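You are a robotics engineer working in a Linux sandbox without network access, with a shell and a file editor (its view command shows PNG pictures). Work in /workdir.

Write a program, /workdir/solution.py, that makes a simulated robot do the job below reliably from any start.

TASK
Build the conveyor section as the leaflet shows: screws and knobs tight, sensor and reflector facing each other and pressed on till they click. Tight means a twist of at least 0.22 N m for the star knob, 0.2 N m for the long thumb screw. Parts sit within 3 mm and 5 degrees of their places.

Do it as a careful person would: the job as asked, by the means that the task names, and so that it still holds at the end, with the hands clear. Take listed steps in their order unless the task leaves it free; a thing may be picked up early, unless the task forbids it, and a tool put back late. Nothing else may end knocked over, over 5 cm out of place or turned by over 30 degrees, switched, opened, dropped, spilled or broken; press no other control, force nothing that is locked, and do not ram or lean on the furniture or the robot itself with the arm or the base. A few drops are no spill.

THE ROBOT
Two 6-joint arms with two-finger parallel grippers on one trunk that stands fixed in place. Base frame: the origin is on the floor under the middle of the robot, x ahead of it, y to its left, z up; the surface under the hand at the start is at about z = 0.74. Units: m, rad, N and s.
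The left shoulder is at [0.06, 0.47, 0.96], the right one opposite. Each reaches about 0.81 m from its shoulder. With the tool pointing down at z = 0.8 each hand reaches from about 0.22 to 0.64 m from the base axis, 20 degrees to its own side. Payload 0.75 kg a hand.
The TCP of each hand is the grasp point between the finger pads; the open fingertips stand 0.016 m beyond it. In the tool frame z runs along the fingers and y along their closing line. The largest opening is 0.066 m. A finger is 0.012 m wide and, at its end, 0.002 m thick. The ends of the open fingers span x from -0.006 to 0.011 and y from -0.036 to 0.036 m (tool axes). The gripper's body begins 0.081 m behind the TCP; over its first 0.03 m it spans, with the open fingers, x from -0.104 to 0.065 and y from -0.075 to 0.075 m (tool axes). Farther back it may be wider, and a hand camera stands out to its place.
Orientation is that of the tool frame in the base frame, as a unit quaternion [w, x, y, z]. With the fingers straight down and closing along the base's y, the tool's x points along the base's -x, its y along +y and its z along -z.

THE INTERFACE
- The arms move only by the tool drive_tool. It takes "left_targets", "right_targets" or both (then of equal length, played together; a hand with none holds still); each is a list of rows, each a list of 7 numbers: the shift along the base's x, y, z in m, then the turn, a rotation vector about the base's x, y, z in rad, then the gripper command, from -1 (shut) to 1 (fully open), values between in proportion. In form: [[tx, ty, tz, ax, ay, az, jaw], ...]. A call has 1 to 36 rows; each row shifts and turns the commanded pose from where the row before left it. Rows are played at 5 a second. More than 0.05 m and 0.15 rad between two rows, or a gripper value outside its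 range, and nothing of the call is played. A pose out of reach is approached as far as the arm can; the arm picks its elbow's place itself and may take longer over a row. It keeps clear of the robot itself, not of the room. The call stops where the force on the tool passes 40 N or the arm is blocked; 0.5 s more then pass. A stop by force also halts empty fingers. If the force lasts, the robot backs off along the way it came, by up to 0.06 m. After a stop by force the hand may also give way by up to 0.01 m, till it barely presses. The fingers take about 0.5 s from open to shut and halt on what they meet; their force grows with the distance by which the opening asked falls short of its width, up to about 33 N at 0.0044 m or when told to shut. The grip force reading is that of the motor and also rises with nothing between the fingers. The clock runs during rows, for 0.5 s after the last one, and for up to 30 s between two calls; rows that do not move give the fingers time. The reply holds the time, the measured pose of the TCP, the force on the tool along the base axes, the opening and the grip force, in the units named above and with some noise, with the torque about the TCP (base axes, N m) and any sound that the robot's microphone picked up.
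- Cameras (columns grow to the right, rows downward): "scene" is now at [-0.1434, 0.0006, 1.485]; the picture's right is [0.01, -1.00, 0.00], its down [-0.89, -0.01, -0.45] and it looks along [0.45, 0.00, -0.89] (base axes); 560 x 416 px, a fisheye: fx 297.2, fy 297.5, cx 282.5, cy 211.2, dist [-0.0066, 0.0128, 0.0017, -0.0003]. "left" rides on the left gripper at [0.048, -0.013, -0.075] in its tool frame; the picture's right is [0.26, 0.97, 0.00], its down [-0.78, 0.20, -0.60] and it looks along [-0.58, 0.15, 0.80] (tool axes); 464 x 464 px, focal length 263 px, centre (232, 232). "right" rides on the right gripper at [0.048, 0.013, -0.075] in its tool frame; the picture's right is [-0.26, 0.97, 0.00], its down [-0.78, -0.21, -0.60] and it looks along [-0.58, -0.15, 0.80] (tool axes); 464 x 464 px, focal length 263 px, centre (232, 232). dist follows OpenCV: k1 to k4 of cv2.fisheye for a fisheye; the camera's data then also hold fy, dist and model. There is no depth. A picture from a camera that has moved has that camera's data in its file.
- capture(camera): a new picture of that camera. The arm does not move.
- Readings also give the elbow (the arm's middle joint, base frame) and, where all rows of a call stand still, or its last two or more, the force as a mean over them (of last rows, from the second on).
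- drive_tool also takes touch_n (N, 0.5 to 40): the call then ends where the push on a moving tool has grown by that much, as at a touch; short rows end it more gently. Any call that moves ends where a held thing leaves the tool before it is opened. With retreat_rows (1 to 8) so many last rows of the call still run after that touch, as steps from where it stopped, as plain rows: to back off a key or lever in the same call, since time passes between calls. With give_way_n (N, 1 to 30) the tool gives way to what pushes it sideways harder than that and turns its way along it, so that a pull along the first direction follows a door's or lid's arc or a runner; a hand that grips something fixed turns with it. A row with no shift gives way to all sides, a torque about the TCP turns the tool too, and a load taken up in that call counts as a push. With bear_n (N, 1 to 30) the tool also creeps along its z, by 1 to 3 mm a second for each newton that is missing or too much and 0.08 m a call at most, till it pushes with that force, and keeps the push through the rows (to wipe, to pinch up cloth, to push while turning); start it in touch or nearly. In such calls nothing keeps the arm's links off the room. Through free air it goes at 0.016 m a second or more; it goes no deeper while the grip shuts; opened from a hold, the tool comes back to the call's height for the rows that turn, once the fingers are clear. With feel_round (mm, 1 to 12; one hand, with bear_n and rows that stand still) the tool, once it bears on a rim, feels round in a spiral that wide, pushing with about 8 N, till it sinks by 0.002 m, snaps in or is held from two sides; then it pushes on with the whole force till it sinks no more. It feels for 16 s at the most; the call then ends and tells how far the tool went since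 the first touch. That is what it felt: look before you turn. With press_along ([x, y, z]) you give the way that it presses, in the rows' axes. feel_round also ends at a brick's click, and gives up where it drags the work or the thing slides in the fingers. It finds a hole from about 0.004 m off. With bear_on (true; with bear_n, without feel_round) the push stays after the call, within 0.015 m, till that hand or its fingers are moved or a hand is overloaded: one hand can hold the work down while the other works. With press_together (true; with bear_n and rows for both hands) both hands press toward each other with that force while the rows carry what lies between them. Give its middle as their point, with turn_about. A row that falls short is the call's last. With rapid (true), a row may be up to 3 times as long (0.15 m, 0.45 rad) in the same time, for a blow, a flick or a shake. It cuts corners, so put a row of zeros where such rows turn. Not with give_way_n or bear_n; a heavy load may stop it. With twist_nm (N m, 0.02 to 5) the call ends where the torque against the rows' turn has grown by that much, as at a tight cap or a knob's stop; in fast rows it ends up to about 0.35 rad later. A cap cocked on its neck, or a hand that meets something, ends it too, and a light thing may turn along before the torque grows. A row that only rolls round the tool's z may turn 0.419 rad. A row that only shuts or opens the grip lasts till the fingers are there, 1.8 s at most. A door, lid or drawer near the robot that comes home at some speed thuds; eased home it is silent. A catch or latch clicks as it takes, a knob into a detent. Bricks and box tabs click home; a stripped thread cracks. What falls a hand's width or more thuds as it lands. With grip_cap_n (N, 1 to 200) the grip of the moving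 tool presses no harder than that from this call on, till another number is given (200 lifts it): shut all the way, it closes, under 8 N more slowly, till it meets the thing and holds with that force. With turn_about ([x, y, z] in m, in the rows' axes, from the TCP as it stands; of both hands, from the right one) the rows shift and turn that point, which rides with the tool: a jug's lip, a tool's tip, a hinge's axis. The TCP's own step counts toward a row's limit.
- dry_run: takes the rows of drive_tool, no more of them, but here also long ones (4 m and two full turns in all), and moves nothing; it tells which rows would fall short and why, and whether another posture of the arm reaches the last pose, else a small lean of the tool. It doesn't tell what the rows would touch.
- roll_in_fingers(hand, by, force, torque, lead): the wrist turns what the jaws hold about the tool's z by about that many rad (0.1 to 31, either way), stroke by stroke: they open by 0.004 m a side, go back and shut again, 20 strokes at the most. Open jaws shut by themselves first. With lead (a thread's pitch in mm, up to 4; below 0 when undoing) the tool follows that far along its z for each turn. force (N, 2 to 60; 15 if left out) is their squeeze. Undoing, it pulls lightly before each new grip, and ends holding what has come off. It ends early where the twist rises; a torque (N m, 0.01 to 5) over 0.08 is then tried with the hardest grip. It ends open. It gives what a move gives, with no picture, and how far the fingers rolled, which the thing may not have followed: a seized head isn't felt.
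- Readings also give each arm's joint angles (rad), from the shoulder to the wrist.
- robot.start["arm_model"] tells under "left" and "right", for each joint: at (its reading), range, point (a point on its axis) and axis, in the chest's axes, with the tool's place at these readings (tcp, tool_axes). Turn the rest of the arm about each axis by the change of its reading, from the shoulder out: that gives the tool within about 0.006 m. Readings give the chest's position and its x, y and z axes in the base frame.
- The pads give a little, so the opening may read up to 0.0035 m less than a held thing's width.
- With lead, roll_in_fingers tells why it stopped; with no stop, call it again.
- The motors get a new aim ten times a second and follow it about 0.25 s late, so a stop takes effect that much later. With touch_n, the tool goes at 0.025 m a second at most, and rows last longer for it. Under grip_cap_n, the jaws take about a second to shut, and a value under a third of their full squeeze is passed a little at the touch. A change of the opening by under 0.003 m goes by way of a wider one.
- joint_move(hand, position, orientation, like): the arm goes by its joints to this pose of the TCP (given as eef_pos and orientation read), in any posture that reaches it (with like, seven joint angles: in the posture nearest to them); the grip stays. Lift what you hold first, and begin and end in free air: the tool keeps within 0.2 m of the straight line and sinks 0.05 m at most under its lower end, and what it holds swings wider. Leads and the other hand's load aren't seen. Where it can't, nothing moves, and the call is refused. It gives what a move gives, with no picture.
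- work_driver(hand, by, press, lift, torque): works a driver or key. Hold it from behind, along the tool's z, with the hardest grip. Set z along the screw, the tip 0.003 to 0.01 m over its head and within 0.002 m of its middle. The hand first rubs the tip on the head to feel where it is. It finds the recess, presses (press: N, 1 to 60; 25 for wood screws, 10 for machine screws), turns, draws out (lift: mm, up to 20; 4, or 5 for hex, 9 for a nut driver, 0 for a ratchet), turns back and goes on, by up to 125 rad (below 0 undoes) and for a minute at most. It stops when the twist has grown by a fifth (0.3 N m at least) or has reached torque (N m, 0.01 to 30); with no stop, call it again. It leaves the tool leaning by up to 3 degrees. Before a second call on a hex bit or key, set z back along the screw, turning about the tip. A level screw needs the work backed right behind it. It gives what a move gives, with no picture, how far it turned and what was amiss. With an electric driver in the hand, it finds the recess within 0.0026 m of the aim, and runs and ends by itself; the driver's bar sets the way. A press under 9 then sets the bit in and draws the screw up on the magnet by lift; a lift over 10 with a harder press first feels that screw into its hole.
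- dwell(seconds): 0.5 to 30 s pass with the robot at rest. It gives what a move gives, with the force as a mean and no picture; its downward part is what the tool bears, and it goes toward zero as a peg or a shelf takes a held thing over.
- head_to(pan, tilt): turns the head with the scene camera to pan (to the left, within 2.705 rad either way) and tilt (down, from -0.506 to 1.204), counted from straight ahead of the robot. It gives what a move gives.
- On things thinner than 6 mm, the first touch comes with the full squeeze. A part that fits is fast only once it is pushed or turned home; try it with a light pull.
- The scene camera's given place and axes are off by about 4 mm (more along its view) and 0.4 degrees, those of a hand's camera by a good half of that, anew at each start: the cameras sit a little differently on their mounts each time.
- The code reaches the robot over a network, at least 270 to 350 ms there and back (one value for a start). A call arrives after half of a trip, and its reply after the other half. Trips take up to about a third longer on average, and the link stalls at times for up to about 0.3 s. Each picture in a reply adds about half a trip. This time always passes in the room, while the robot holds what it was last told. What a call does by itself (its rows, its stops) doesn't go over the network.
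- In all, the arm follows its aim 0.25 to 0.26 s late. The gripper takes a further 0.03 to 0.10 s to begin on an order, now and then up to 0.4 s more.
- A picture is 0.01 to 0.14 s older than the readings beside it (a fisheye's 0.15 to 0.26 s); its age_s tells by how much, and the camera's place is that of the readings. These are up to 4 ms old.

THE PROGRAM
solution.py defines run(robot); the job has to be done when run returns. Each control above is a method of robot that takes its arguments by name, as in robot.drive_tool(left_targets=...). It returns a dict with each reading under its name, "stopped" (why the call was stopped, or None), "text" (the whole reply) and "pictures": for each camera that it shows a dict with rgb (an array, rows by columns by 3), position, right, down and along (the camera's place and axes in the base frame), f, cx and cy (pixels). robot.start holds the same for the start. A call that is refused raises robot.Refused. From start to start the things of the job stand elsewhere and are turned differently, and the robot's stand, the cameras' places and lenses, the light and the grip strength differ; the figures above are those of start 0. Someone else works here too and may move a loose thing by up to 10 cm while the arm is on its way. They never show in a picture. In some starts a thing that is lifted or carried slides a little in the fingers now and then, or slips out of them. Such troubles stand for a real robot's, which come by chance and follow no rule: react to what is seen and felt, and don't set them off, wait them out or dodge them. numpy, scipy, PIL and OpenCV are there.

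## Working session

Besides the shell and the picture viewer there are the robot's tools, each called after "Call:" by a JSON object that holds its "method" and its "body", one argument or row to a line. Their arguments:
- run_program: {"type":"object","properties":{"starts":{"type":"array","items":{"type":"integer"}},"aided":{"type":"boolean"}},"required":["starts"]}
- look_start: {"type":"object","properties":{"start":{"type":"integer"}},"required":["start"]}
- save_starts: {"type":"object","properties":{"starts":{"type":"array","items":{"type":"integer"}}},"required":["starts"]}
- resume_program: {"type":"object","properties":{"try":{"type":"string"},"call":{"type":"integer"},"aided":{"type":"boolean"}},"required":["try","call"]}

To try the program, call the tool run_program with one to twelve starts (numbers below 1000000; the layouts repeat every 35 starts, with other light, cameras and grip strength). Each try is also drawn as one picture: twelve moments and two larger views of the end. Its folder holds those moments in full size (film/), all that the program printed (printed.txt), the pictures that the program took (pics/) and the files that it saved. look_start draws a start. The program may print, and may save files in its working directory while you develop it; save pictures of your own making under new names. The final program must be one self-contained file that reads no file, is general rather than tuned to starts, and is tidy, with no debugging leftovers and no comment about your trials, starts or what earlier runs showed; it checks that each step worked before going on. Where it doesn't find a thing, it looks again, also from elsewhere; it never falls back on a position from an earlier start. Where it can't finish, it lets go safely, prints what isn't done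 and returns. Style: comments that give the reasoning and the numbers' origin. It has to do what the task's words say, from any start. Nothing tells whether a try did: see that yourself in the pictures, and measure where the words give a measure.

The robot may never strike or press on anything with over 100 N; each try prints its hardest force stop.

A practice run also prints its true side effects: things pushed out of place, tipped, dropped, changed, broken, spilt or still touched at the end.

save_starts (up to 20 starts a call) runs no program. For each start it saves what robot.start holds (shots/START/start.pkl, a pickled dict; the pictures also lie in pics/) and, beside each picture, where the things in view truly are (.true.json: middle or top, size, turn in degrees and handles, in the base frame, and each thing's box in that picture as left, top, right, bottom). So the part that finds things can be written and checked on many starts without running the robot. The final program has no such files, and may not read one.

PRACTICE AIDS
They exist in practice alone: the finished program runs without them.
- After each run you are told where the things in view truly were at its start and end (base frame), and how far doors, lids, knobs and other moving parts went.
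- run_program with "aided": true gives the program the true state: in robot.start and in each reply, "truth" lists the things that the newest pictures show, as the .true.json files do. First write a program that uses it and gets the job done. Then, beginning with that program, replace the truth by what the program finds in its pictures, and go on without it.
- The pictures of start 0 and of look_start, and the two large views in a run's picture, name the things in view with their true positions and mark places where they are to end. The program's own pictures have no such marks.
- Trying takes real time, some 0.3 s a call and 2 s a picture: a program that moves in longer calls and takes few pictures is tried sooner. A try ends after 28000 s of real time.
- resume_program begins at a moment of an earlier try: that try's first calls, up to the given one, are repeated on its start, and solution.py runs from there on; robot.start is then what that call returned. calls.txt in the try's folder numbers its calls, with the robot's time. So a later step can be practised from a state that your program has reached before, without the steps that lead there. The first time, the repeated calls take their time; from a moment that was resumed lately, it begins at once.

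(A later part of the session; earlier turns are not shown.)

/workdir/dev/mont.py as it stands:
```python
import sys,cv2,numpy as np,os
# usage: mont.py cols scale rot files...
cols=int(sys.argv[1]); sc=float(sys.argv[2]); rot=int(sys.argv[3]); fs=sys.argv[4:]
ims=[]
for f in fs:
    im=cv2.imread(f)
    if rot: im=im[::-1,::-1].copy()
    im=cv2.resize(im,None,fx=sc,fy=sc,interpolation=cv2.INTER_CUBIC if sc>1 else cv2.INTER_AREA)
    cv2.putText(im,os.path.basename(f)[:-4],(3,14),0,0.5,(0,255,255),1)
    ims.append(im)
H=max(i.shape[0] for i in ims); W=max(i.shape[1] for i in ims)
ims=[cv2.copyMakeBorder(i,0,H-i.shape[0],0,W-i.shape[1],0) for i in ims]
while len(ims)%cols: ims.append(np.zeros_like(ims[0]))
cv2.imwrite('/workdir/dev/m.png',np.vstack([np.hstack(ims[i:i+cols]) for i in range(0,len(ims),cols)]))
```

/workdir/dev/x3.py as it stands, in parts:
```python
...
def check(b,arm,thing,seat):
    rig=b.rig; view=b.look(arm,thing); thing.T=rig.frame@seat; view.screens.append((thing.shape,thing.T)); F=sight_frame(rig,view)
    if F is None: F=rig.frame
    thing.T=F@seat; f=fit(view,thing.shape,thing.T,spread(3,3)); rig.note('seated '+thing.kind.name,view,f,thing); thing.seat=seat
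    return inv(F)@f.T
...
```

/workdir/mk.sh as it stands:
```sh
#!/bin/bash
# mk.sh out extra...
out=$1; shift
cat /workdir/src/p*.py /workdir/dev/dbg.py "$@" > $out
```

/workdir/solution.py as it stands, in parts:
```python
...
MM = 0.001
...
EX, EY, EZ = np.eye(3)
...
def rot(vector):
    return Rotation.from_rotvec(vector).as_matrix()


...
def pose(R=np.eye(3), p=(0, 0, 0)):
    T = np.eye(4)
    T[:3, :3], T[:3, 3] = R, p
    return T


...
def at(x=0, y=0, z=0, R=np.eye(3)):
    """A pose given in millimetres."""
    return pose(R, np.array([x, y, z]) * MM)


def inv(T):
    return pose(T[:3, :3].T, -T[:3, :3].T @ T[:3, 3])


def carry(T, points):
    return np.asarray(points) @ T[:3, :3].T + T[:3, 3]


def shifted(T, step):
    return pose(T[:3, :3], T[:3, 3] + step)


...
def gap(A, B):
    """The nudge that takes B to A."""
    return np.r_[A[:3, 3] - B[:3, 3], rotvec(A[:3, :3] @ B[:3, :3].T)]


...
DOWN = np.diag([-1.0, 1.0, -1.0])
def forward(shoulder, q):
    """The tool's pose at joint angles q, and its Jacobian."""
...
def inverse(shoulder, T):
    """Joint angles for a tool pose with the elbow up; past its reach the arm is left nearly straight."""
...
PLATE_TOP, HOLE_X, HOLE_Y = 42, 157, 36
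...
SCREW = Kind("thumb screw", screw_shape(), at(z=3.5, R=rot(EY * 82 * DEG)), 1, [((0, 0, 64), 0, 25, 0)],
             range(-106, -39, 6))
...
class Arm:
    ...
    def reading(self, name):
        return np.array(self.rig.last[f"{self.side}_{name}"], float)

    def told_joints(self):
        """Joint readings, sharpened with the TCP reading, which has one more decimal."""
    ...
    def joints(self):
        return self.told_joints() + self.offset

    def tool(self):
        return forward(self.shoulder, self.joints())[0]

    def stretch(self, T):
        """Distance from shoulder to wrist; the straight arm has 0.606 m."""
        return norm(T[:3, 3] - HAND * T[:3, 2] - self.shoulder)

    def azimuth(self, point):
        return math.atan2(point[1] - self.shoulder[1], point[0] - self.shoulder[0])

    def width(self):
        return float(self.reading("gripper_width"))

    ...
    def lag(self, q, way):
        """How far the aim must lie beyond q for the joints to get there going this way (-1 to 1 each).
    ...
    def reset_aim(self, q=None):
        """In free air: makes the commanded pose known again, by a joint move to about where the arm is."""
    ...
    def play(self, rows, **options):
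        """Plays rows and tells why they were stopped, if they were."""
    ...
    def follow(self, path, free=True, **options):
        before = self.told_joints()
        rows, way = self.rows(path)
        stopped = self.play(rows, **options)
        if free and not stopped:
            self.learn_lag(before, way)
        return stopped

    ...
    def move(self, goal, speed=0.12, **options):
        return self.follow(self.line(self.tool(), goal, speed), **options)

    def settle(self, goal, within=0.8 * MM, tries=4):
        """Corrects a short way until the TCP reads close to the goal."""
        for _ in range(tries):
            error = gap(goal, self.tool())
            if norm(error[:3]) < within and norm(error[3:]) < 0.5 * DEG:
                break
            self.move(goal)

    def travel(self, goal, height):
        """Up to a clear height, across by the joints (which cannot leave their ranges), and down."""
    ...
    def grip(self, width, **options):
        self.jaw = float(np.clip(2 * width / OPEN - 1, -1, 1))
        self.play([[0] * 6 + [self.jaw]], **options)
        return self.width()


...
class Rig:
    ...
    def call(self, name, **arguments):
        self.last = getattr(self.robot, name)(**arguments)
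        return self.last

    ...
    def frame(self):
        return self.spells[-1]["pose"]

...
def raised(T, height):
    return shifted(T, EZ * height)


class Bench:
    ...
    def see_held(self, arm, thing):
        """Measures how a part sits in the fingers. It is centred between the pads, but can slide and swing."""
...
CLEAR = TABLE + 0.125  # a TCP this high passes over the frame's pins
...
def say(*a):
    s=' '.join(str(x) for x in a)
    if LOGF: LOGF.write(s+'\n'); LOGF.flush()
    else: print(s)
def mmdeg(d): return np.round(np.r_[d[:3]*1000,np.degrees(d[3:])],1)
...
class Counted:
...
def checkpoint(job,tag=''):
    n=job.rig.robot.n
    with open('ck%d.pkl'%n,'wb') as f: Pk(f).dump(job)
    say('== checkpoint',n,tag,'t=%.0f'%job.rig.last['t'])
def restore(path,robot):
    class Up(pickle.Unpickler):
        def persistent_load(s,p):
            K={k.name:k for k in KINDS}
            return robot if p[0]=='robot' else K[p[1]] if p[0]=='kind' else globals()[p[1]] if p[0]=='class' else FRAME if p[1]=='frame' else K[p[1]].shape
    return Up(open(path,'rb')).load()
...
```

Call:
{"method": "resume_program", "body": {
  "try": "011_start0",
  "call": 110
}}

```text
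start 0: the program ran to its end; ended at 402 s after 132 calls; force stops 0; side effects: stop screw2 is still touched; picture: runs/012_start0/film.png
truly, at the start (base frame, m): conveyor frame middle [0.506, 0.044, 0.785], turned -96.0 degrees; short steel roller middle [0.325, 0.304, 0.762], turned -67.0 degrees; short steel roller middle [0.371, 0.324, 0.762], turned -67.0 degrees; short steel roller middle [0.417, 0.344, 0.762], turned -67.0 degrees; short steel roller middle [0.462, 0.364, 0.762], turned -67.0 degrees; short steel roller middle [0.694, 0.317, 0.754], turned 123.0 degrees; short steel roller middle [0.554, 0.404, 0.762], turned -67.0 degrees; guide rail middle [0.298, 0.031, 0.751], turned 94.0 degrees; guide rail middle [0.368, 0.058, 0.751], turned -90.0 degrees; end stop middle [0.541, -0.259, 0.762], turned -83.0 degrees; star knob middle [0.361, -0.209, 0.752], turned -5.0 degrees; star knob middle [0.422, -0.508, 0.752], turned 144.0 degrees; long thumb screw middle [0.29, -0.29, 0.749], turned 13.0 degrees; long thumb screw middle [0.351, -0.382, 0.749], turned -19.0 degrees; light sensor middle [0.294, -0.438, 0.76], turned -78.0 degrees; reflector middle [0.553, -0.386, 0.76], turned 31.0 degrees
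truly, at the end (base frame, m): conveyor frame middle [0.362, 0.045, 0.785], turned -82.0 degrees; short steel roller middle [0.376, -0.056, 0.786], turned 8.0 degrees; short steel roller middle [0.371, 0.324, 0.762], turned -67.0 degrees; short steel roller middle [0.417, 0.344, 0.762], turned -67.0 degrees; short steel roller middle [0.462, 0.364, 0.762], turned -67.0 degrees; short steel roller middle [0.37, -0.007, 0.786], turned -172.0 degrees; short steel roller middle [0.554, 0.404, 0.762], turned -67.0 degrees; guide rail middle [0.45, 0.56, 0.751], turned -180.0 degrees; guide rail middle [0.45, 0.62, 0.751], turned 0.0 degrees; end stop middle [0.384, -0.103, 0.804], turned -82.0 degrees; star knob middle [0.361, -0.209, 0.752], turned -5.0 degrees; star knob middle [0.422, -0.508, 0.752], turned 144.0 degrees; long thumb screw middle [0.29, -0.29, 0.749], turned 13.0 degrees; long thumb screw middle [0.42, -0.106, 0.826], turned -116.0 degrees; light sensor middle [0.294, -0.438, 0.76], turned -78.0 degrees; reflector middle [0.553, -0.386, 0.76], turned 31.0 degrees
```

```bash
cd /workdir; cut -c1-200 runs/012_start0/log.txt | sed 's/stopped in row.*tool got/TOUCH/'; ls runs/012_start0/v | tail -3; head -3 runs/012_start0/calls.txt; tail -2 runs/012_start0/calls.txt
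```

```text
 212.0 p1 roller left score 0.45 n 146 [-4.1 -1.4  0.  -0.  -0.   0.4]
plan roller (np.float64(0.47), 'left') cpu 0.5
 216.7 p2 roller left score 0.60 n 112 [ 2.3  0.3  0.1 -0.  -0.  -0.1]
  grip 26.9 of 28.0 [ 0.4  0.5  0.8  0.  -0.2 -0.1] [-0.3  0.1 -0.3  0.1  0.   0.1]
 224.6 p3 held roller left score 0.66 n 86 [-0.2  0.6  0.2  0.   0.  -0. ]
 230.5 p4 held roller left score 0.63 n 85 [-0.4 -0.3 -0.8  0.  -0.3  0. ]
 230.5 p5 frame left score 0.78 n 96 [-0.3  0.1  0.5 -0.1 -0.1  0. ]
  align [  2.1  -1.7 -14.2  -0.6   0.2   0.1] lean 19
 235.3 p6 held roller left score 0.65 n 85 [ 0.1  0.  -0.1 -0.   0.   0. ]
 235.3 p7 frame left score 0.78 n 94 [ 0.2 -0.1  0.5 -0.1 -0.   0. ]
  align [  1.1  -1.7 -15.7  -0.5  -0.3   0.1] lean 19
 240.1 p8 held roller left score 0.62 n 85 [ 0. -0. -0.  0. -0. -0.]
 240.1 p9 frame left score 0.77 n 92 [-0.4  0.1  0.3 -0.1 -0.   0. ]
  align [  0.   -0.7 -19.   -0.1  -0.1   0. ] lean 19
 244.9 p10 held roller left score 0.67 n 85 [ 0.2  0.  -0.1 -0.   0.   0. ]
 244.9 p11 frame left score 0.77 n 90 [-0.2  0.   0.3 -0.1 -0.   0. ]
  align [ -0.6  -1.  -19.3  -0.3   0.    0.2] lean 19
  lower TOUCH [ 1.1 -0.7 20.7 -0.3 -0.2 -0.2]
 255.6 p12 frame left score 0.81 n 207 [-0.1  0.   0.2 -0.1  0.   0. ]
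 255.6 p13 seated roller left score 0.62 n 120 [ 0.4  0.2  1.2 -0.   0.3  0.1]
== checkpoint 146 roller t=256
 260.0 p14 roller left score 0.44 n 154 [-5.2 -3.7  0.1  0.   0.   0.3]
plan roller (np.float64(1.35), 'left') cpu 0.2
 264.8 p15 roller left score 0.48 n 79 [-1.7  2.5 -0.   0.   0.   0.1]
  grip 26.5 of 28.0 [-0.4 -0.3  0.5 -0.1  0.  -0.1] [ 0.1  0.   0.  -0.  -0.   0. ]
 272.7 p16 held roller left score 0.54 n 73 [ 0.4 -0.5 -0.8 -0.6 -0.4 -0.3]
 279.6 p17 held roller left score 0.56 n 74 [ 0.7 -0.  -1.8 -0.1  0.9  0.1]
 279.6 p18 frame left score 0.81 n 99 [-0.1  0.2  0.3 -0.1  0.1  0. ]
  align [  2.8   2.3 -17.4   0.2  -1.2   0.2] lean 18
 284.3 p19 held roller left score 0.61 n 75 [ 0.2  0.1 -0.1 -0.   0.1  0.1]
 284.3 p20 frame left score 0.85 n 107 [-0.3  0.2 -0.  -0.2  0.1  0. ]
  align [ -0.8   1.5 -21.6   0.3  -0.   -0.2] lean 18
 289.1 p21 held roller left score 0.61 n 75 [ 0.  0. -0.  0. -0.  0.]
 289.1 p22 frame left score 0.85 n 103 [-0.1  0.2  0.3 -0.1  0.   0. ]
  align [ -0.    0.2 -19.3   0.1   0.    0. ] lean 18
  lower TOUCH [ 0.3 -1.  19.4 -0.4 -0.1 -0.1]
 295.6 p23 frame left score 0.83 n 283 [ 0.   0.1  0.1 -0.1  0.   0. ]
 295.6 p24 seated roller left score 0.57 n 91 [ 0.8 -0.5  1.5 -0.1  0.5  0.1]
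== checkpoint 173 roller t=296
 306.9 p25 end stop right score 0.82 n 251 [-4.4 -2.1 -0.4  0.1  0.1 -0.1]
plan end stop (np.float64(0.04), 'right') cpu 0.1
 310.2 p26 end stop right score 0.71 n 210 [ 0.4 -0.1 -1.  -0.4  0.  -0.1]
  grip 11.4 of 12.0 [ 0.9  0.8 -0.5  0.1 -0.1  0. ] [ 1.1 -0.4  1.3 -0.1 -0.2  0.1]
 321.2 p27 held end stop right score 0.73 n 138 [-2.2 -0.7 -0.8 -1.2 -0.3 -0. ]
 326.2 p28 held end stop right score 0.79 n 139 [ 0.  -0.5 -0.9 -0.3 -0.7  0.1]
 326.2 p29 frame right score 0.97 n 18 [ 0.   0.   0.1 -0.1  0.   0. ]
  align [ 1.9  0.9 -2.2  0.6  0.6 -0.4] lean 2
 331.1 p30 held end stop right score 0.79 n 141 [-0.1 -0.2 -0.7 -0.1  0.2  0. ]
 331.1 p31 frame right score 0.97 n 16 [ 0.1  0.   0.1 -0.1 -0.   0. ]
  align [-0.4 -0.8 -4.2  0.   0.  -0. ] lean 2
 335.9 p32 held end stop right score 0.79 n 141 [-0.  -0.  -0.3 -0.   0.2 -0. ]
 335.9 p33 frame right score 0.97 n 16 [ 0.1 -0.1  0.1 -0.   0.   0. ]
  align [-1.1 -0.8 -5.3 -0.2  0.1 -0. ] lean 2
 340.7 p34 held end stop right score 0.79 n 141 [-0.   0.  -0.2  0.   0.2 -0. ]
 340.7 p35 frame right score 0.95 n 17 [ 0.1 -0.2  0.1 -0.  -0.   0. ]
  align [ 0.6 -0.5 -4.3 -0.1 -0.2 -0.1] lean 2
  lower TOUCH [ 0.1 -0.9 -1.6 -0.   0.  -0.2
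 352.7 p36 frame right score 0.87 n 98 [ 0.4 -0.1  0.3 -0.   0.   0. ]
 352.7 p37 seated end stop right score 0.81 n 214 [ 1.2  0.3 -0.8 -0.9 -0.1 -0.1]
== checkpoint 213 stop t=353
 356.4 p38 thumb screw right score 0.79 n 151 [ 40.8  20.3  -0.3   0.3   0.1 -92.4]
plan thumb screw (np.float64(5.28), 'right') cpu 0.1
 366.9 p39 thumb screw right score 0.76 n 151 [-0.5  0.5 -1.  -0.5  0.2  0.1]
  grip 24.7 of 25.0 [ 1.1 -0.   0.7  0.  -0.2 -0. ] [-0.8 -0.1 -0.5 -0.   0.2  0. ]
 378.1 p40 held thumb screw right score 0.91 n 95 [-0.7  0.5  1.   0.9 -0.2  0.7]
 388.9 p41 held thumb screw right score 0.78 n 94 [-0.1 -0.  -0.1 -0.   0.3 -0. ]
 388.9 p42 frame right score 0.66 n 355 [-0.8 -0.1  0.8  0.4  0.3  0.2]
  align [  1.1   1.7 -10.    1.2  -0.2  -0.1] lean 71
 393.7 p43 held thumb screw right score 0.80 n 94 [ 0.1 -0.1 -0.  -0.2 -0.1 -0. ]
 393.7 p44 frame right score 0.64 n 379 [-0.2 -0.1  0.4  0.3  0.3  0. ]
  align [ -1.7   0.6 -12.3   0.4   0.7  -0.2] lean 71
 398.6 p45 held thumb screw right score 0.78 n 95 [-0.  -0.1 -0.  -0.2 -0.   0. ]
 398.6 p46 frame right score 0.65 n 349 [-0.4 -0.1  0.2  0.3  0.3  0. ]
  align [  0.4  -0.  -11.9   0.2  -0.2  -0.1] lean 71
== checkpoint 240 screw over hole t=399
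  lower TOUCH [-0.2  0.3  8.4 -0.3  0.4  0. 
 400.9 p47 held thumb screw right score 0.80 n 95 [-0.1  0.   0.   0.   0.1 -0. ]
== checkpoint 242 screw lowered t=401
046.pkl
047.jpg
047.pkl
1 0.9 s joint_move
2 4.7 s drive_tool
3 5.8 s joint_move
241 400.9 s drive_tool
242 401.2 s capture
```

```bash
cd /workdir; cat > dev/x4.py <<'E'
def run(robot):
    robot=Counted(robot,110); b=restore('/workdir/runs/011_start0/ck110.pkl',robot); rig=b.rig; L,R=rig.arms['left'],rig.arms['right']; rig.last=robot.start
    T=pose(rot(EZ*-0.8)@DOWN,(0.40,0.08,0.88)); L.travel(T,CLEAR); a=L
    say('stretch',a.stretch(T),'lag+',a.lag(a.joints(),1)*1000,'lag-',a.lag(a.joints(),-1)*1000)
    def step(d):
        q0=a.told_joints(); aim=a.aim+np.array(d)/1000
        s=gap(forward(a.told_shoulder,aim)[0],forward(a.told_shoulder,a.aim)[0]); a.aim=aim
        a.play([[*s.tolist(),1.0]]); q=a.told_joints()
        say('d',np.array(d,float),'moved',(q-q0)*1000,'lead',(a.aim-q)*1000)
    for sg in (1,-1):
        step(sg*np.array([14,35,22,8,8,10])); 
        for k in range(5): step(sg*np.ones(6)*0.7)
        step(np.zeros(6)); step(np.zeros(6))
        for k in range(3): step(sg*np.ones(6)*2.5)
        step(sg*np.ones(6)*8); step(sg*np.ones(6)*1)
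    for k in range(8): step(np.array([2,5,3,1,1,1.5]))
    for k in range(3): step(np.array([1,0,0,0,0,0]))
    for k in range(3): step(np.array([0,1,0,0,0,0]))
    for k in range(3): step(np.array([0,0,1,0,0,0]))
E
./mk.sh solution.py dev/x4.py
```

```text
(no output)
```

Call:
{"method": "resume_program", "body": {
  "try": "011_start0",
  "call": 110
}}

```text
start 0: the program ran to its end; ended at 256 s after 44 calls; force stops 0; side effects: none; picture: runs/013_start0/film.png
truly, at the start (base frame, m): conveyor frame middle [0.506, 0.044, 0.785], turned -96.0 degrees; short steel roller middle [0.325, 0.304, 0.762], turned -67.0 degrees; short steel roller middle [0.371, 0.324, 0.762], turned -67.0 degrees; short steel roller middle [0.417, 0.344, 0.762], turned -67.0 degrees; short steel roller middle [0.462, 0.364, 0.762], turned -67.0 degrees; short steel roller middle [0.694, 0.317, 0.754], turned 123.0 degrees; short steel roller middle [0.554, 0.404, 0.762], turned -67.0 degrees; guide rail middle [0.298, 0.031, 0.751], turned 94.0 degrees; guide rail middle [0.368, 0.058, 0.751], turned -90.0 degrees; end stop middle [0.541, -0.259, 0.762], turned -83.0 degrees; star knob middle [0.361, -0.209, 0.752], turned -5.0 degrees; star knob middle [0.422, -0.508, 0.752], turned 144.0 degrees; long thumb screw middle [0.29, -0.29, 0.749], turned 13.0 degrees; long thumb screw middle [0.351, -0.382, 0.749], turned -19.0 degrees; light sensor middle [0.294, -0.438, 0.76], turned -78.0 degrees; reflector middle [0.553, -0.386, 0.76], turned 31.0 degrees
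truly, at the end (base frame, m): conveyor frame middle [0.362, 0.045, 0.785], turned -82.0 degrees; short steel roller middle [0.325, 0.304, 0.762], turned -67.0 degrees; short steel roller middle [0.371, 0.324, 0.762], turned -67.0 degrees; short steel roller middle [0.417, 0.344, 0.762], turned -67.0 degrees; short steel roller middle [0.462, 0.364, 0.762], turned -67.0 degrees; short steel roller middle [0.554, 0.404, 0.762], turned -67.0 degrees; guide rail middle [0.45, 0.56, 0.751], turned -180.0 degrees; guide rail middle [0.45, 0.62, 0.751], turned 0.0 degrees; end stop middle [0.541, -0.259, 0.762], turned -83.0 degrees; star knob middle [0.361, -0.209, 0.752], turned -5.0 degrees; star knob middle [0.422, -0.508, 0.752], turned 144.0 degrees; long thumb screw middle [0.29, -0.29, 0.749], turned 13.0 degrees; long thumb screw middle [0.351, -0.382, 0.749], turned -19.0 degrees; light sensor middle [0.294, -0.438, 0.76], turned -78.0 degrees; reflector middle [0.553, -0.386, 0.76], turned 31.0 degrees; roller cradle middle [0.44, 0.354, 0.746], turned -67.0 degrees
```

```bash
cd /workdir; cat runs/013_start0/log.txt | sed 's/  */ /g' | cut -c1-150
```

```text
stretch 0.5301436695127281 lag+ [ 6.23 -9.21 1.95 1.28 -1.54 2.32] lag- [ -6.82 -38.57 -17.8 -0.38 -3.27 -8.33]
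d [14. 35. 22. 8. 8. 10.] moved [13.05 34.15 20.82 9.09 2.46 -3.98] lead [ 5.04 -9.12 2.7 1.49 -1.7 3.57]
d [0.7 0.7 0.7 0.7 0.7 0.7] moved [ 0.82 0.46 8.24 -0.41 -2.24 1.68] lead [ 4.92 -8.88 -4.85 2.6 1.24 2.59]
d [0.7 0.7 0.7 0.7 0.7 0.7] moved [ 0.07 0.07 0.64 0.41 -0.69 0.79] lead [ 5.55 -8.25 -4.78 2.89 2.63 2.5 ]
d [0.7 0.7 0.7 0.7 0.7 0.7] moved [ 0.42 4.5 1.07 4.68 5.52 -0.32] lead [ 5.84 -12.05 -5.16 -1.1 -2.19 3.52]
d [0.7 0.7 0.7 0.7 0.7 0.7] moved [ 0.24 0.96 -0.82 0.38 1.97 0.03] lead [ 6.3 -12.31 -3.63 -0.78 -3.46 4.19]
d [0.7 0.7 0.7 0.7 0.7 0.7] moved [ 0.17 -0.05 0.39 0.04 -1.77 1.42] lead [ 6.83 -11.56 -3.32 -0.12 -0.99 3.46]
d [0. 0. 0. 0. 0. 0.] moved [ 0.41 0.37 0.07 -0.08 0.22 0.14] lead [ 6.42 -11.93 -3.39 -0.04 -1.21 3.32]
d [0. 0. 0. 0. 0. 0.] moved [ 0.12 0.24 -0.13 0.05 -0.19 0.03] lead [ 6.3 -12.17 -3.26 -0.09 -1.01 3.29]
d [2.5 2.5 2.5 2.5 2.5 2.5] moved [ 3.64 0.13 0.63 -0.16 2.33 3.2 ] lead [ 5.16 -9.8 -1.4 2.57 -0.84 2.59]
d [2.5 2.5 2.5 2.5 2.5 2.5] moved [0.36 3.26 0.29 5.05 2.17 0.23] lead [ 7.3 -10.55 0.81 0.01 -0.51 4.87]
d [2.5 2.5 2.5 2.5 2.5 2.5] moved [3.62 5.13 0.67 0.98 7.71 4.01] lead [ 6.18 -13.19 2.64 1.53 -5.72 3.36]
d [8. 8. 8. 8. 8. 8.] moved [10.17 3.3 8.62 6.29 3.39 4.59] lead [ 4. -8.48 2.02 3.24 -1.11 6.76]
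d [1. 1. 1. 1. 1. 1.] moved [ 0.57 0.09 3.9 0.13 -2.13 2.35] lead [ 4.44 -7.58 -0.88 4.11 2.02 5.41]
d [-14. -35. -22. -8. -8. -10.] moved [ -1.22 -2.28 -11.01 -2.98 -0.67 -0.33] lead [ -8.34 -40.3 -11.87 -0.91 -5.31 -4.26]
d [-0.7 -0.7 -0.7 -0.7 -0.7 -0.7] moved [-1.45 -0.76 -3.41 -2.79 0.18 -0.17] lead [ -7.6 -40.23 -9.16 1.18 -6.19 -4.79]
d [-0.7 -0.7 -0.7 -0.7 -0.7 -0.7] moved [-0.47 -0.25 -3.19 0.03 0.79 -0.13] lead [ -7.83 -40.68 -6.67 0.45 -7.68 -5.37]
d [-0.7 -0.7 -0.7 -0.7 -0.7 -0.7] moved [-0.55 -0.6 -0.66 0.04 0.07 -1.55] lead [ -7.97 -40.78 -6.71 -0.29 -8.45 -4.51]
d [-0.7 -0.7 -0.7 -0.7 -0.7 -0.7] moved [-0.59 -4.38 0.54 -3.22 -7.23 0.12] lead [ -8.08 -37.11 -7.95 2.23 -1.93 -5.33]
d [-0.7 -0.7 -0.7 -0.7 -0.7 -0.7] moved [-2.31 -0.94 -0.29 0.36 0.43 -1.55] lead [ -6.47 -36.86 -8.36 1.17 -3.05 -4.48]
d [0. 0. 0. 0. 0. 0.] moved [-0.63 -0.18 -0.22 -0.31 -2.53 -0.17] lead [ -5.84 -36.68 -8.14 1.49 -0.52 -4.31]
d [0. 0. 0. 0. 0. 0.] moved [-0.11 -0.63 0.27 -0.05 -0.25 -0.03] lead [ -5.73 -36.05 -8.41 1.53 -0.28 -4.28]
d [-2.5 -2.5 -2.5 -2.5 -2.5 -2.5] moved [-3.08 -0.55 0.16 0.45 2.54 -3.07] lead [ -5.15 -38. -11.07 -1.42 -5.32 -3.72]
d [-2.5 -2.5 -2.5 -2.5 -2.5 -2.5] moved [-0.94 -0.68 -2.44 -2.32 -1.43 -0.07] lead [ -6.71 -39.81 -11.13 -1.6 -6.39 -6.14]
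d [-2.5 -2.5 -2.5 -2.5 -2.5 -2.5] moved [ -4.4 -11.22 -2.84 -3.03 -9.85 -2.45] lead [ -4.82 -31.1 -10.78 -1.07 0.96 -6.2 ]
d [-8. -8. -8. -8. -8. -8.] moved [-7.12 -1.27 -3.98 -7.04 -0.96 -6.37] lead [ -5.7 -37.83 -14.8 -2.04 -6.08 -7.82]
d [-1. -1. -1. -1. -1. -1.] moved [-0.93 -1.98 -1.04 -1.63 -5.91 -2.32] lead [ -5.77 -36.85 -14.76 -1.4 -1.17 -6.5 ]
d [2. 5. 3. 1. 1. 1.5] moved [-0.2 -0.48 -0.5 -1.97 -0.12 0.12] lead [ -3.57 -31.37 -11.26 1.56 -0.05 -5.12]
d [2. 5. 3. 1. 1. 1.5] moved [ 0.04 -0.97 0.39 -0.01 -2.6 0.02] lead [ -1.61 -25.4 -8.65 2.58 3.55 -3.64]
d [2. 5. 3. 1. 1. 1.5] moved [-0.25 0.54 3.24 0.18 -1.85 -0.09] lead [ 0.64 -20.94 -8.89 3.4 6.39 -2.05]
d [2. 5. 3. 1. 1. 1.5] moved [ 0.17 -0.22 0.62 5.85 4.54 0.31] lead [ 2.47 -15.72 -6.52 -1.45 2.85 -0.85]
d [2. 5. 3. 1. 1. 1.5] moved [ 0.14 0.46 0.1 -0.19 2.45 0.06] lead [ 4.33 -11.18 -3.61 -0.26 1.4 0.58]
d [2. 5. 3. 1. 1. 1.5] moved [ 1.38 5.62 2.22 -0.63 8.96 1.87] lead [ 4.96 -11.8 -2.83 1.37 -6.56 0.21]
d [2. 5. 3. 1. 1. 1.5] moved [ 1.16 0.97 2.58 -0.31 -4.57 1.77] lead [ 5.79 -7.77 -2.42 2.68 -0.98 -0.07]
d [2. 5. 3. 1. 1. 1.5] moved [ 1.87 4.19 5.88 3.89 -4.3 1.58] lead [ 5.92 -6.97 -5.29 -0.21 4.32 -0.14]
d [1. 0. 0. 0. 0. 0.] moved [ 0.26 0.89 -0.73 -0.14 3.41 0.1 ] lead [ 6.66 -7.86 -4.57 -0.07 0.91 -0.24]
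d [1. 0. 0. 0. 0. 0.] moved [ 0.18 0.55 0.01 0.88 -0.13 -1.42] lead [ 7.49 -8.41 -4.58 -0.95 1.04 1.18]
d [1. 0. 0. 0. 0. 0.] moved [-0.31 0.14 0.47 1.23 0.12 -0.2 ] lead [ 8.8 -8.55 -5.05 -2.17 0.92 1.39]
d [0. 1. 0. 0. 0. 0.] moved [ 0.29 0.47 0.22 -0.13 0.22 0.11] lead [ 8.51 -8.02 -5.27 -2.05 0.7 1.28]
d [0. 1. 0. 0. 0. 0.] moved [ 0.94 0.18 0.32 -0.4 -0.61 -0.25] lead [ 7.57 -7.2 -5.59 -1.65 1.31 1.52]
d [0. 1. 0. 0. 0. 0.] moved [0.22 0.2 0.33 0.09 0.02 0.06] lead [ 7.35 -6.4 -5.92 -1.74 1.29 1.47]
d [0. 0. 1. 0. 0. 0.] moved [ 0.11 0.96 1.03 0.33 -0.37 -0. ] lead [ 7.24 -7.36 -5.95 -2.06 1.66 1.47]
d [0. 0. 1. 0. 0. 0.] moved [ 0.22 0.38 0.34 0.09 -0.08 0.06] lead [ 7.03 -7.74 -5.3 -2.15 1.73 1.41]
d [0. 0. 1. 0. 0. 0.] moved [ 0.18 -0.07 0.87 -0.17 -0.47 0.08] lead [ 6.84 -7.66 -5.17 -1.99 2.21 1.33]
```

```bash
cd /workdir; cat > dev/x4.py <<'E'
def run(robot):
    robot=Counted(robot,110); b=restore('/workdir/runs/011_start0/ck110.pkl',robot); rig=b.rig; L,R=rig.arms['left'],rig.arms['right']; rig.last=robot.start
    T=pose(rot(EZ*-0.8)@DOWN,(0.40,0.08,0.88)); L.travel(T,CLEAR); a=L
    def step(d):
        q0=a.told_joints(); a.aim=a.aim+np.array(d)/1000; t0=rig.last['t']
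        T=forward(a.told_shoulder,a.aim)[0]; x,y,z,w=Rotation.from_matrix(T[:3,:3]).as_quat(); m=-1
        rig.call('joint_move',hand='left',position=T[:3,3].tolist(),orientation=[w,x,y,z],like=np.insert(a.aim*(m,1,1,m,1,m),2,0).tolist())
        q=a.told_joints()
        say('%.1f'%(rig.last['t']-t0),'d',d[0],'moved',np.round((q-q0)*1000,1),'lead',np.round((a.aim-q)*1000,1))
    for sg in (1,-1):
        step(sg*np.array([14,35,22,8,8,10])); 
        for k in range(5): step(sg*np.ones(6)*0.7)
        step(np.zeros(6))
        for k in range(4): step(sg*np.ones(6)*2.5)
    for k in range(8): step(np.array([2,5,3,1,1,1.5]))
E
./mk.sh solution.py dev/x4.py
```

```text
(no output)
```

Call:
{"method": "resume_program", "body": {
  "try": "011_start0",
  "call": 110
}}

```text
start 0: the program ran to its end; ended at 242 s after 31 calls; force stops 0; side effects: none; picture: runs/014_start0/film.png
truly, at the start (base frame, m): conveyor frame middle [0.506, 0.044, 0.785], turned -96.0 degrees; short steel roller middle [0.325, 0.304, 0.762], turned -67.0 degrees; short steel roller middle [0.371, 0.324, 0.762], turned -67.0 degrees; short steel roller middle [0.417, 0.344, 0.762], turned -67.0 degrees; short steel roller middle [0.462, 0.364, 0.762], turned -67.0 degrees; short steel roller middle [0.694, 0.317, 0.754], turned 123.0 degrees; short steel roller middle [0.554, 0.404, 0.762], turned -67.0 degrees; guide rail middle [0.298, 0.031, 0.751], turned 94.0 degrees; guide rail middle [0.368, 0.058, 0.751], turned -90.0 degrees; end stop middle [0.541, -0.259, 0.762], turned -83.0 degrees; star knob middle [0.361, -0.209, 0.752], turned -5.0 degrees; star knob middle [0.422, -0.508, 0.752], turned 144.0 degrees; long thumb screw middle [0.29, -0.29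, 0.749], turned 13.0 degrees; long thumb screw middle [0.351, -0.382, 0.749], turned -19.0 degrees; light sensor middle [0.294, -0.438, 0.76], turned -78.0 degrees; reflector middle [0.553, -0.386, 0.76], turned 31.0 degrees
truly, at the end (base frame, m): conveyor frame middle [0.362, 0.045, 0.785], turned -82.0 degrees; short steel roller middle [0.325, 0.304, 0.762], turned -67.0 degrees; short steel roller middle [0.371, 0.324, 0.762], turned -67.0 degrees; short steel roller middle [0.417, 0.344, 0.762], turned -67.0 degrees; short steel roller middle [0.462, 0.364, 0.762], turned -67.0 degrees; short steel roller middle [0.554, 0.404, 0.762], turned -67.0 degrees; guide rail middle [0.45, 0.56, 0.751], turned -180.0 degrees; guide rail middle [0.45, 0.62, 0.751], turned 0.0 degrees; end stop middle [0.541, -0.259, 0.762], turned -83.0 degrees; star knob middle [0.361, -0.209, 0.752], turned -5.0 degrees; star knob middle [0.422, -0.508, 0.752], turned 144.0 degrees; long thumb screw middle [0.29, -0.29, 0.749], turned 13.0 degrees; long thumb screw middle [0.351, -0.382, 0.749], turned -19.0 degrees; light sensor middle [0.294, -0.438, 0.76], turned -78.0 degrees; reflector middle [0.553, -0.386, 0.76], turned 31.0 degrees; roller cradle middle [0.44, 0.354, 0.746], turned -67.0 degrees
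```

```bash
cd /workdir; cat runs/014_start0/log.txt | sed 's/  */ /g' | cut -c1-150
```

```text
1.1 d 14 moved [16.2 35. 20.4 8. 6.4 -0.1] lead [ 4. -8.3 0.5 2.1 -0.1 1.8]
1.0 d 0.7 moved [ 0.1 0.8 3.6 0.6 -0.5 -0. ] lead [ 4.6 -8.4 -2.4 2.2 1.1 2.5]
1.1 d 0.7 moved [0.1 0.3 0.5 0. 0. 0. ] lead [ 5.2 -8. -2.2 2.9 1.8 3.2]
1.0 d 0.7 moved [0.4 2.6 3.5 4.5 4.6 0.5] lead [ 5.5 -9.9 -5.1 -1. -2.1 3.4]
1.0 d 0.7 moved [ 0.4 -0.1 0.8 -0.2 -1.8 -0.7] lead [ 5.8 -9.1 -5.2 -0. 0.4 4.8]
1.1 d 0.7 moved [ 0.7 0.4 0.2 0.1 -0.2 1. ] lead [ 5.8 -8.9 -4.7 0.5 1.3 4.5]
1.1 d 0.0 moved [ 0.1 0.8 -0.1 0.3 2.4 -0. ] lead [ 5.7 -9.7 -4.6 0.2 -1.1 4.5]
1.1 d 2.5 moved [ 2.5 0.2 3.9 -0.3 -3.8 3.6] lead [ 5.8 -7.4 -6. 3. 5.2 3.4]
1.0 d 2.5 moved [ 1.1 2.7 2.9 5.6 3.1 -0.2] lead [ 7.1 -7.6 -6.3 -0.2 4.6 6.1]
1.0 d 2.5 moved [3.9 5.6 1. 0.4 9.3 3.3] lead [ 5.7 -10.7 -4.8 2. -2.2 5.4]
1.0 d 2.5 moved [ 4.2 0.3 1.5 -0.1 -3.2 4.1] lead [ 4. -8.4 -3.8 4.6 3.5 3.8]
1.1 d -14 moved [ -3.4 -1.3 -17.2 -2.4 4.4 -2.2] lead [ -6.6 -42.2 -8.6 -1. -9. -4. ]
1.1 d -0.7 moved [-3.1 -3.4 -0.1 0. -5.8 -4.6] lead [ -4.2 -39.5 -9.3 -1.8 -3.9 -0.2]
1.0 d -0.7 moved [ 0.2 -4.6 -0.6 -2.8 -4.1 -0.4] lead [ -5. -35.6 -9.4 0.3 -0.5 -0.5]
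1.0 d -0.7 moved [-0.2 -0.6 0.1 -0.1 -0.4 -0.1] lead [ -5.5 -35.7 -10.2 -0.3 -0.8 -1.1]
1.1 d -0.7 moved [-0.2 0.3 -0.8 -0.3 3.5 -0. ] lead [ -6. -36.7 -10. -0.6 -5. -1.8]
1.0 d -0.7 moved [-1.1 -0.2 -0.7 0.3 1.6 -0.4] lead [ -5.6 -37.2 -10.1 -1.7 -7.3 -2.1]
1.0 d 0.0 moved [ 0. -0.8 -0.2 -1.8 -4.9 0.2] lead [ -5.7 -36.5 -9.9 0.1 -2.4 -2.3]
1.1 d -2.5 moved [-2.7 -1.5 -1.6 -1.6 -1.8 0.1] lead [ -5.4 -37.4 -10.8 -0.8 -3.1 -4.9]
1.0 d -2.5 moved [-2.1 -2.9 -0.4 -1.9 -5.2 -2.1] lead [ -5.9 -37.1 -12.9 -1.4 -0.4 -5.4]
1.0 d -2.5 moved [-3.4 -3.7 -1.5 -1.8 -1.8 -2.3] lead [ -5. -35.8 -13.9 -2.1 -1.1 -5.6]
1.1 d -2.5 moved [-0.6 -2.1 -0.1 -1.5 -4.8 0.8] lead [ -7. -36.2 -16.3 -3.1 1.2 -8.9]
1.0 d 2.0 moved [-0.5 -0.1 -1. -2.2 -1.9 -0.8] lead [ -4.4 -31.2 -12.3 0.2 4.1 -6.6]
1.0 d 2.0 moved [ 0. -0.1 2.3 -0.2 1. 0. ] lead [ -2.4 -26.1 -11.6 1.4 4. -5.2]
1.1 d 2.0 moved [-0.1 -0.2 -0.4 -0.2 9.4 -0. ] lead [ -0.4 -20.9 -8.2 2.6 -4.3 -3.7]
1.0 d 2.0 moved [-0. 0.3 -0.8 0.2 -3.7 -0. ] lead [ 1.6 -16.2 -4.4 3.4 0.4 -2.1]
1.1 d 2.0 moved [ 0. 0. 1.4 0.3 -0.1 -0. ] lead [ 3.6 -11.2 -2.9 4.1 1.5 -0.6]
1.0 d 2.0 moved [ 0. 0.8 3.9 4.4 -0.4 0.4] lead [ 5.6 -7. -3.8 0.7 2.9 0.5]
1.0 d 2.0 moved [2.6 5.6 0.9 0.1 5.1 2.2] lead [ 5. -7.6 -1.7 1.6 -1.2 -0.2]
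1.1 d 2.0 moved [ 2.7 7.9 1. -0.3 0.9 2.9] lead [ 4.3 -10.5 0.3 2.8 -1. -1.6]
```

```bash
cd /workdir; python3 dev/mont.py 3 0.5 0 runs/012_start0/v/{011,013,035,037,040,047}.jpg
```

```text
(no output)
```

View /workdir/dev/m.png

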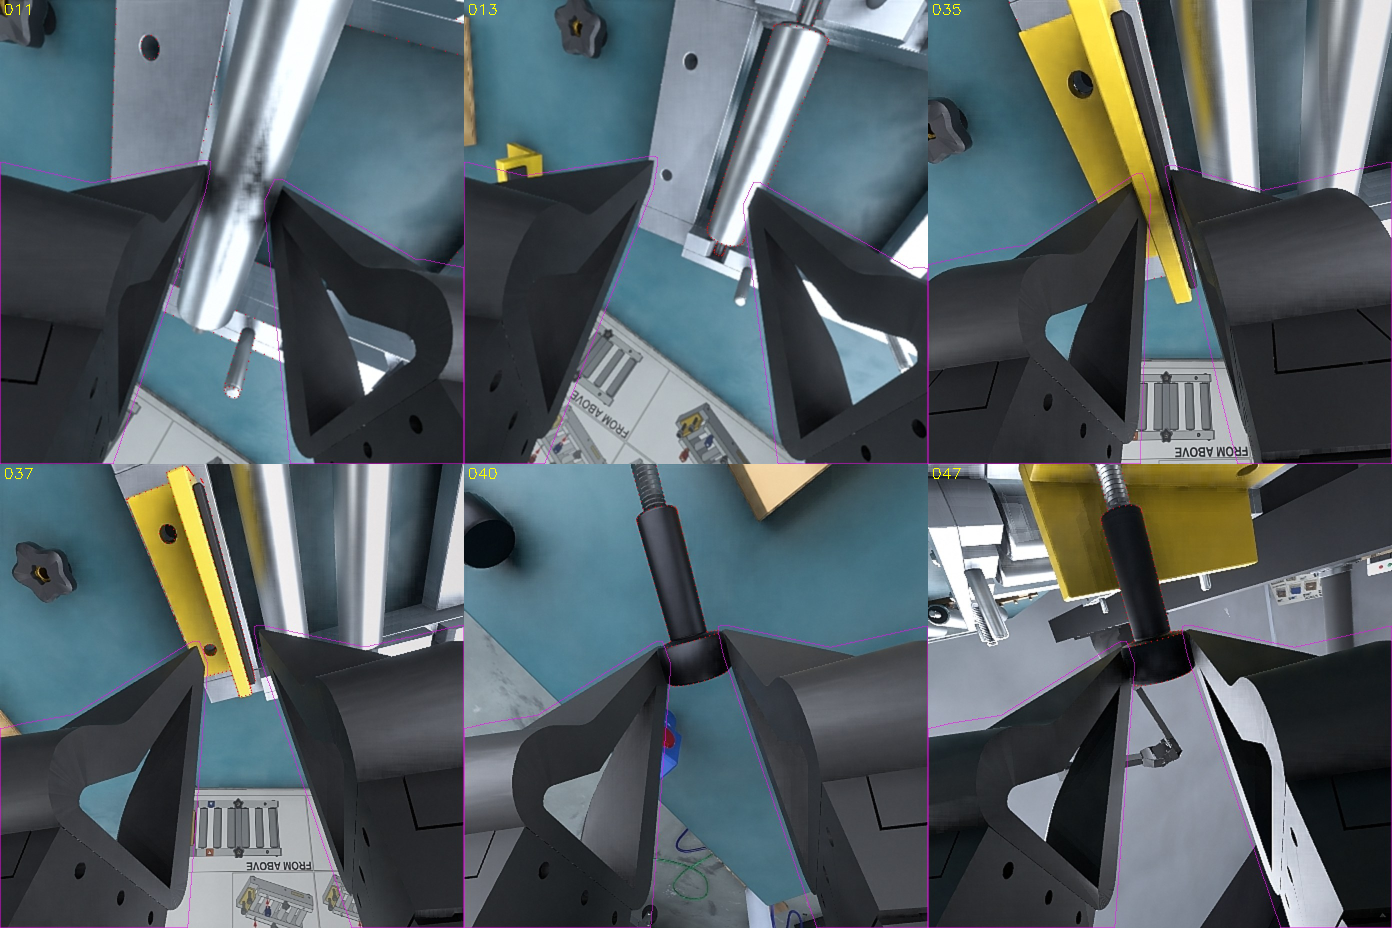

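```bash
cd /workdir; python3 - <<'E'
s=open('dev/x3.py').read()
lib=s[:s.index('def run(robot)')]
lib+='''
def tell(o):
    keepl=[l for l in o['text'].split('\\n') if not l.startswith(('t:','left_','right_','chest','head'))]
    say('   >>',' | '.join(keepl)[:700])
def still(arm,n=1): return [[0]*6+[arm.jaw]]*n
def begin(robot,run,call):
    robot=Counted(robot,call); b=restore('/workdir/runs/%s/ck%d.pkl'%(run,call),robot); b.rig.last=robot.start
    return b,b.rig,b.rig.arms['left'],b.rig.arms['right']
def of(b,kind): return [t for t in b.things if t.kind is kind]
'''
open('dev/xl.py','w').write(lib)
E
cat > dev/x5.py <<'E'
def run(robot):
    b,rig,L,R=begin(robot,'012_start0',240); arm=R; thing=of(b,SCREW)[1]
    seat=at(HOLE_X,HOLE_Y,PLATE_TOP); 
    def where(): 
        X=inv(rig.frame@seat)@arm.tool()@arm.held; say('  tip',np.round(X[:3,3]*1000,1),'tilt',np.round(np.degrees(X[:2,2]),1),arm.reading('wrist_force'))
    goal=shifted(arm.tool(),(rig.frame@seat)[:3,3]-(arm.tool()@arm.held)[:3,3])
    where()
    for z in (6,0,-6):
        arm.follow([inverse(arm.shoulder,raised(goal,z*MM))],free=False); where()
    b.see_held(arm,thing); where()
    arm.play(still(arm,2),bear_n=6,feel_round=3,press_along=[0,0,-1]); tell(rig.last); where(); b.see_held(arm,thing); where()
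    arm.reset_aim(); where()
    arm.grip(0.04); arm.held=None
    arm.move(shifted(arm.tool(),-0.035*arm.tool()[:3,2]),0.05); arm.reset_aim()
    X=check(b,arm,thing,seat); say(X[:3,3]*1000,np.degrees(X[:2,2]))
    arm.move(raised(arm.tool(),0.06))
    head=carry(rig.frame@X,(0,0,0.064)); R0=rot(EZ*arm.azimuth(head))@DOWN; G=pose(R0,head-R0@(0,0,0.010)); say('stretch',arm.stretch(G))
    arm.travel(raised(G,0.03),0.9); X=check(b,arm,thing,X); say(X[:3,3]*1000,np.degrees(X[:2,2]))
    arm.settle(raised(G,0.03)); arm.move(G,0.05); checkpoint(b,'round head')
    z0=arm.tool()[2,3]
    for k in range(3):
        o=rig.call('roll_in_fingers',hand='right',by=20.0,force=15.0,torque=0.3,lead=1.25); tell(o); say('  t',o['t'],mmdeg(gap(arm.tool(),G)),arm.width()); X=check(b,arm,thing,X); say(X[:3,3]*1000,np.degrees(X[:2,2]))
        checkpoint(b)
E
./mk.sh solution.py dev/xl.py dev/x5.py
```

```text
(no output)
```

Call:
{"method": "resume_program", "body": {
  "try": "012_start0",
  "call": 240
}}

```text
start 0: the program ran to its end; ended at 635 s after 25 calls; force stops 0; side effects: end stop is still touched; stop screw2 is still touched; picture: runs/015_start0/film.png
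truly, at the start (base frame, m): conveyor frame middle [0.506, 0.044, 0.785], turned -96.0 degrees; short steel roller middle [0.325, 0.304, 0.762], turned -67.0 degrees; short steel roller middle [0.371, 0.324, 0.762], turned -67.0 degrees; short steel roller middle [0.417, 0.344, 0.762], turned -67.0 degrees; short steel roller middle [0.462, 0.364, 0.762], turned -67.0 degrees; short steel roller middle [0.694, 0.317, 0.754], turned 123.0 degrees; short steel roller middle [0.554, 0.404, 0.762], turned -67.0 degrees; guide rail middle [0.298, 0.031, 0.751], turned 94.0 degrees; guide rail middle [0.368, 0.058, 0.751], turned -90.0 degrees; end stop middle [0.541, -0.259, 0.762], turned -83.0 degrees; star knob middle [0.361, -0.209, 0.752], turned -5.0 degrees; star knob middle [0.422, -0.508, 0.752], turned 144.0 degrees; long thumb screw middle [0.29, -0.29, 0.749], turned 13.0 degrees; long thumb screw middle [0.351, -0.382, 0.749], turned -19.0 degrees; light sensor middle [0.294, -0.438, 0.76], turned -78.0 degrees; reflector middle [0.553, -0.386, 0.76], turned 31.0 degrees
truly, at the end (base frame, m): conveyor frame middle [0.362, 0.045, 0.785], turned -82.0 degrees; short steel roller middle [0.376, -0.056, 0.786], turned 8.0 degrees; short steel roller middle [0.371, 0.324, 0.762], turned -67.0 degrees; short steel roller middle [0.417, 0.344, 0.762], turned -67.0 degrees; short steel roller middle [0.462, 0.364, 0.762], turned -67.0 degrees; short steel roller middle [0.369, -0.007, 0.786], turned -172.0 degrees; short steel roller middle [0.554, 0.404, 0.762], turned -67.0 degrees; guide rail middle [0.45, 0.56, 0.751], turned -180.0 degrees; guide rail middle [0.45, 0.62, 0.751], turned 0.0 degrees; end stop middle [0.387, -0.115, 0.807], turned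 -70.0 degrees; star knob middle [0.361, -0.209, 0.752], turned -5.0 degrees; star knob middle [0.422, -0.508, 0.752], turned 144.0 degrees; long thumb screw middle [0.29, -0.29, 0.749], turned 13.0 degrees; long thumb screw middle [0.42, -0.105, 0.814], turned 143.0 degrees; light sensor middle [0.294, -0.438, 0.76], turned -78.0 degrees; reflector middle [0.553, -0.386, 0.76], turned 31.0 degrees
```

```bash
cd /workdir; cat runs/015_start0/log.txt | sed 's/  */ /g' | cut -c1-750
```

```text
 tip [ 0.3 -0.1 8.3] tilt [-0.2 0.5] [ 7.9 2.7 -3.4]
 tip [0.3 0.7 5.6] tilt [-0.2 0.4] [-7.6 -3.2 2.2]
 tip [ 0.1 -1.6 -0.8] tilt [-0.3 0.6] [-5. -3.4 4. ]
 tip [-0.3 -1.5 -0.9] tilt [0.1 0.7] [-11.9 -6.5 7. ]
 403.6 p1 held thumb screw right score 0.76 n 86 [ 0.4 -0.5 -0.9 -0.2 -0.2 0. ]
 tip [ 0.3 -1.1 -1.8] tilt [-0.2 0.5] [-11.9 -6.5 7. ]
 >> right joints allow a turn about the tool's z of: [5.236, -0.698] | the right tool went since the first touch: [-0.0001, -0.0004, -0.0014]
 tip [-2.7 -1.3 -2.6] tilt [2.5 0.6] [-8.8 -8. 10. ]
 421.2 p2 held thumb screw right score 0.73 n 84 [-0.3 -1.5 1. -0.3 1. 0. ]
 tip [-1.3 -1.8 -1.7] tilt [2.4 1.7] [-8.8 -8. 10. ]
 tip [-1.1 -1.8 -1.8] tilt [2.4 1.7] [ 1.5 -0.8 -0.5]
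 427.2 p3 frame right score 0.68 n 340 [ 0.1 -0.1 0.2 0.3 0.4 0. ]
 427.2 p4 seated thumb screw right score 0.64 n 133 [-0.7 0.5 -0.8 -0.8 -0.1 0. ]
[156.38 35.39 41.18] [-0.81 -0.03]
stretch 0.520483878555254
 434.8 p5 frame right score 0.81 n 92 [ 0.3 -0.3 -0. 0. 0. 0.1]
 434.8 p6 seated thumb screw right score 0.70 n 99 [ 1.3 -0.6 -1.5 0.7 0.6 -0. ]
[157.11 36.56 39.69] [-0.07 0.47]
== checkpoint 259 round head t=442
 >> fingers rolled: 5.777 | strokes: 4
 t 502.4 [ 1. -1.4 -9.7 -3.1 -0. -177.2] 0.0659
 502.4 p7 frame right score 0.80 n 98 [ 0.3 -0.1 -0.1 0.1 0.2 0. ]
 502.4 p8 seated thumb screw right score 0.73 n 108 [-0.9 0. -0.5 0.4 -0.4 -0. ]
[156.98 35.69 39.23] [ 0.29 -0.02]
== checkpoint 261 t=502
 >> fingers rolled: 4.765 | strokes: 6
 t 571.9 [ -0.1 -3.6 -7. -3.9 -1. -156.9] 0.0585
 571.9 p9 frame right score 0.79 n 90 [ 0. -0.6 -0. 0.2 0.1 0. ]
 571.9 p10 seated thumb screw right score 0.73 n 106 [ 0.1 -0.1 -1. -0.2 -0. 0. ]
[157.05 35.83 38.19] [ 0.12 -0.02]
== checkpoint 263 t=572
 >> fingers rolled: 3.142 | strokes: 2 | stopped: the grip shut on nothing
 t 634.1 [ -1.1 3.3 -28.1 3.9 6.1 -25.3] 0.0281
 634.1 p11 frame right score 0.24 n 18 [-0. 0. -0. 0. 0. -0.]
 634.1 p12 seated thumb screw right score 0.72 n 72 [ 1.4 -0.1 -1.5 -0.4 0.3 0. ]
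[157.31 37.19 36.72] [-0.26 0.3 ]
== checkpoint 265 t=634
```

```bash
cd /workdir; awk '/^#260 /,/^#262 /' runs/015_start0/replies.txt | grep -v -E "^left|chest|head" | cut -c1-200; ls runs/015_start0/film; python3 dev/mont.py 3 0.4 0 runs/015_start0/v/{006,008,012}.jpg
```

```text
#260 roll_in_fingers {'hand': 'right', 'by': 20.0, 'force': 15.0, 'torque': 0.3, 'lead': 1.25}
t: 502.4
right_eef_pos: [0.4193, -0.1058, 0.8495]
right_orientation: [-0.034, 0.918, 0.395, -0.026]
right_wrist_force: [-1.7, -2.2, 1.2]
right_mean force: [-0.8, -0.77, 2.02]
right_ft_torque: [0.06, 0.0, 0.05]
right_gripper_width: 0.0659
right_finger_force: 0.2
right_joint angles: [0.761, 0.684, 0.0, 1.248, 0.087, 1.234, 3.06]
right_elbow: [0.2315, -0.308, 1.1566]
fingers rolled: 5.777
strokes: 4
#262 roll_in_fingers {'hand': 'right', 'by': 20.0, 'force': 15.0, 'torque': 0.3, 'lead': 1.25}
00_208s.png
01_220s.png
02_245s.png
03_260s.png
04_296s.png
05_311s.png
06_346s.png
07_367s.png
08_421s.png
09_502s.png
10_634s.png
11_635s.png
```

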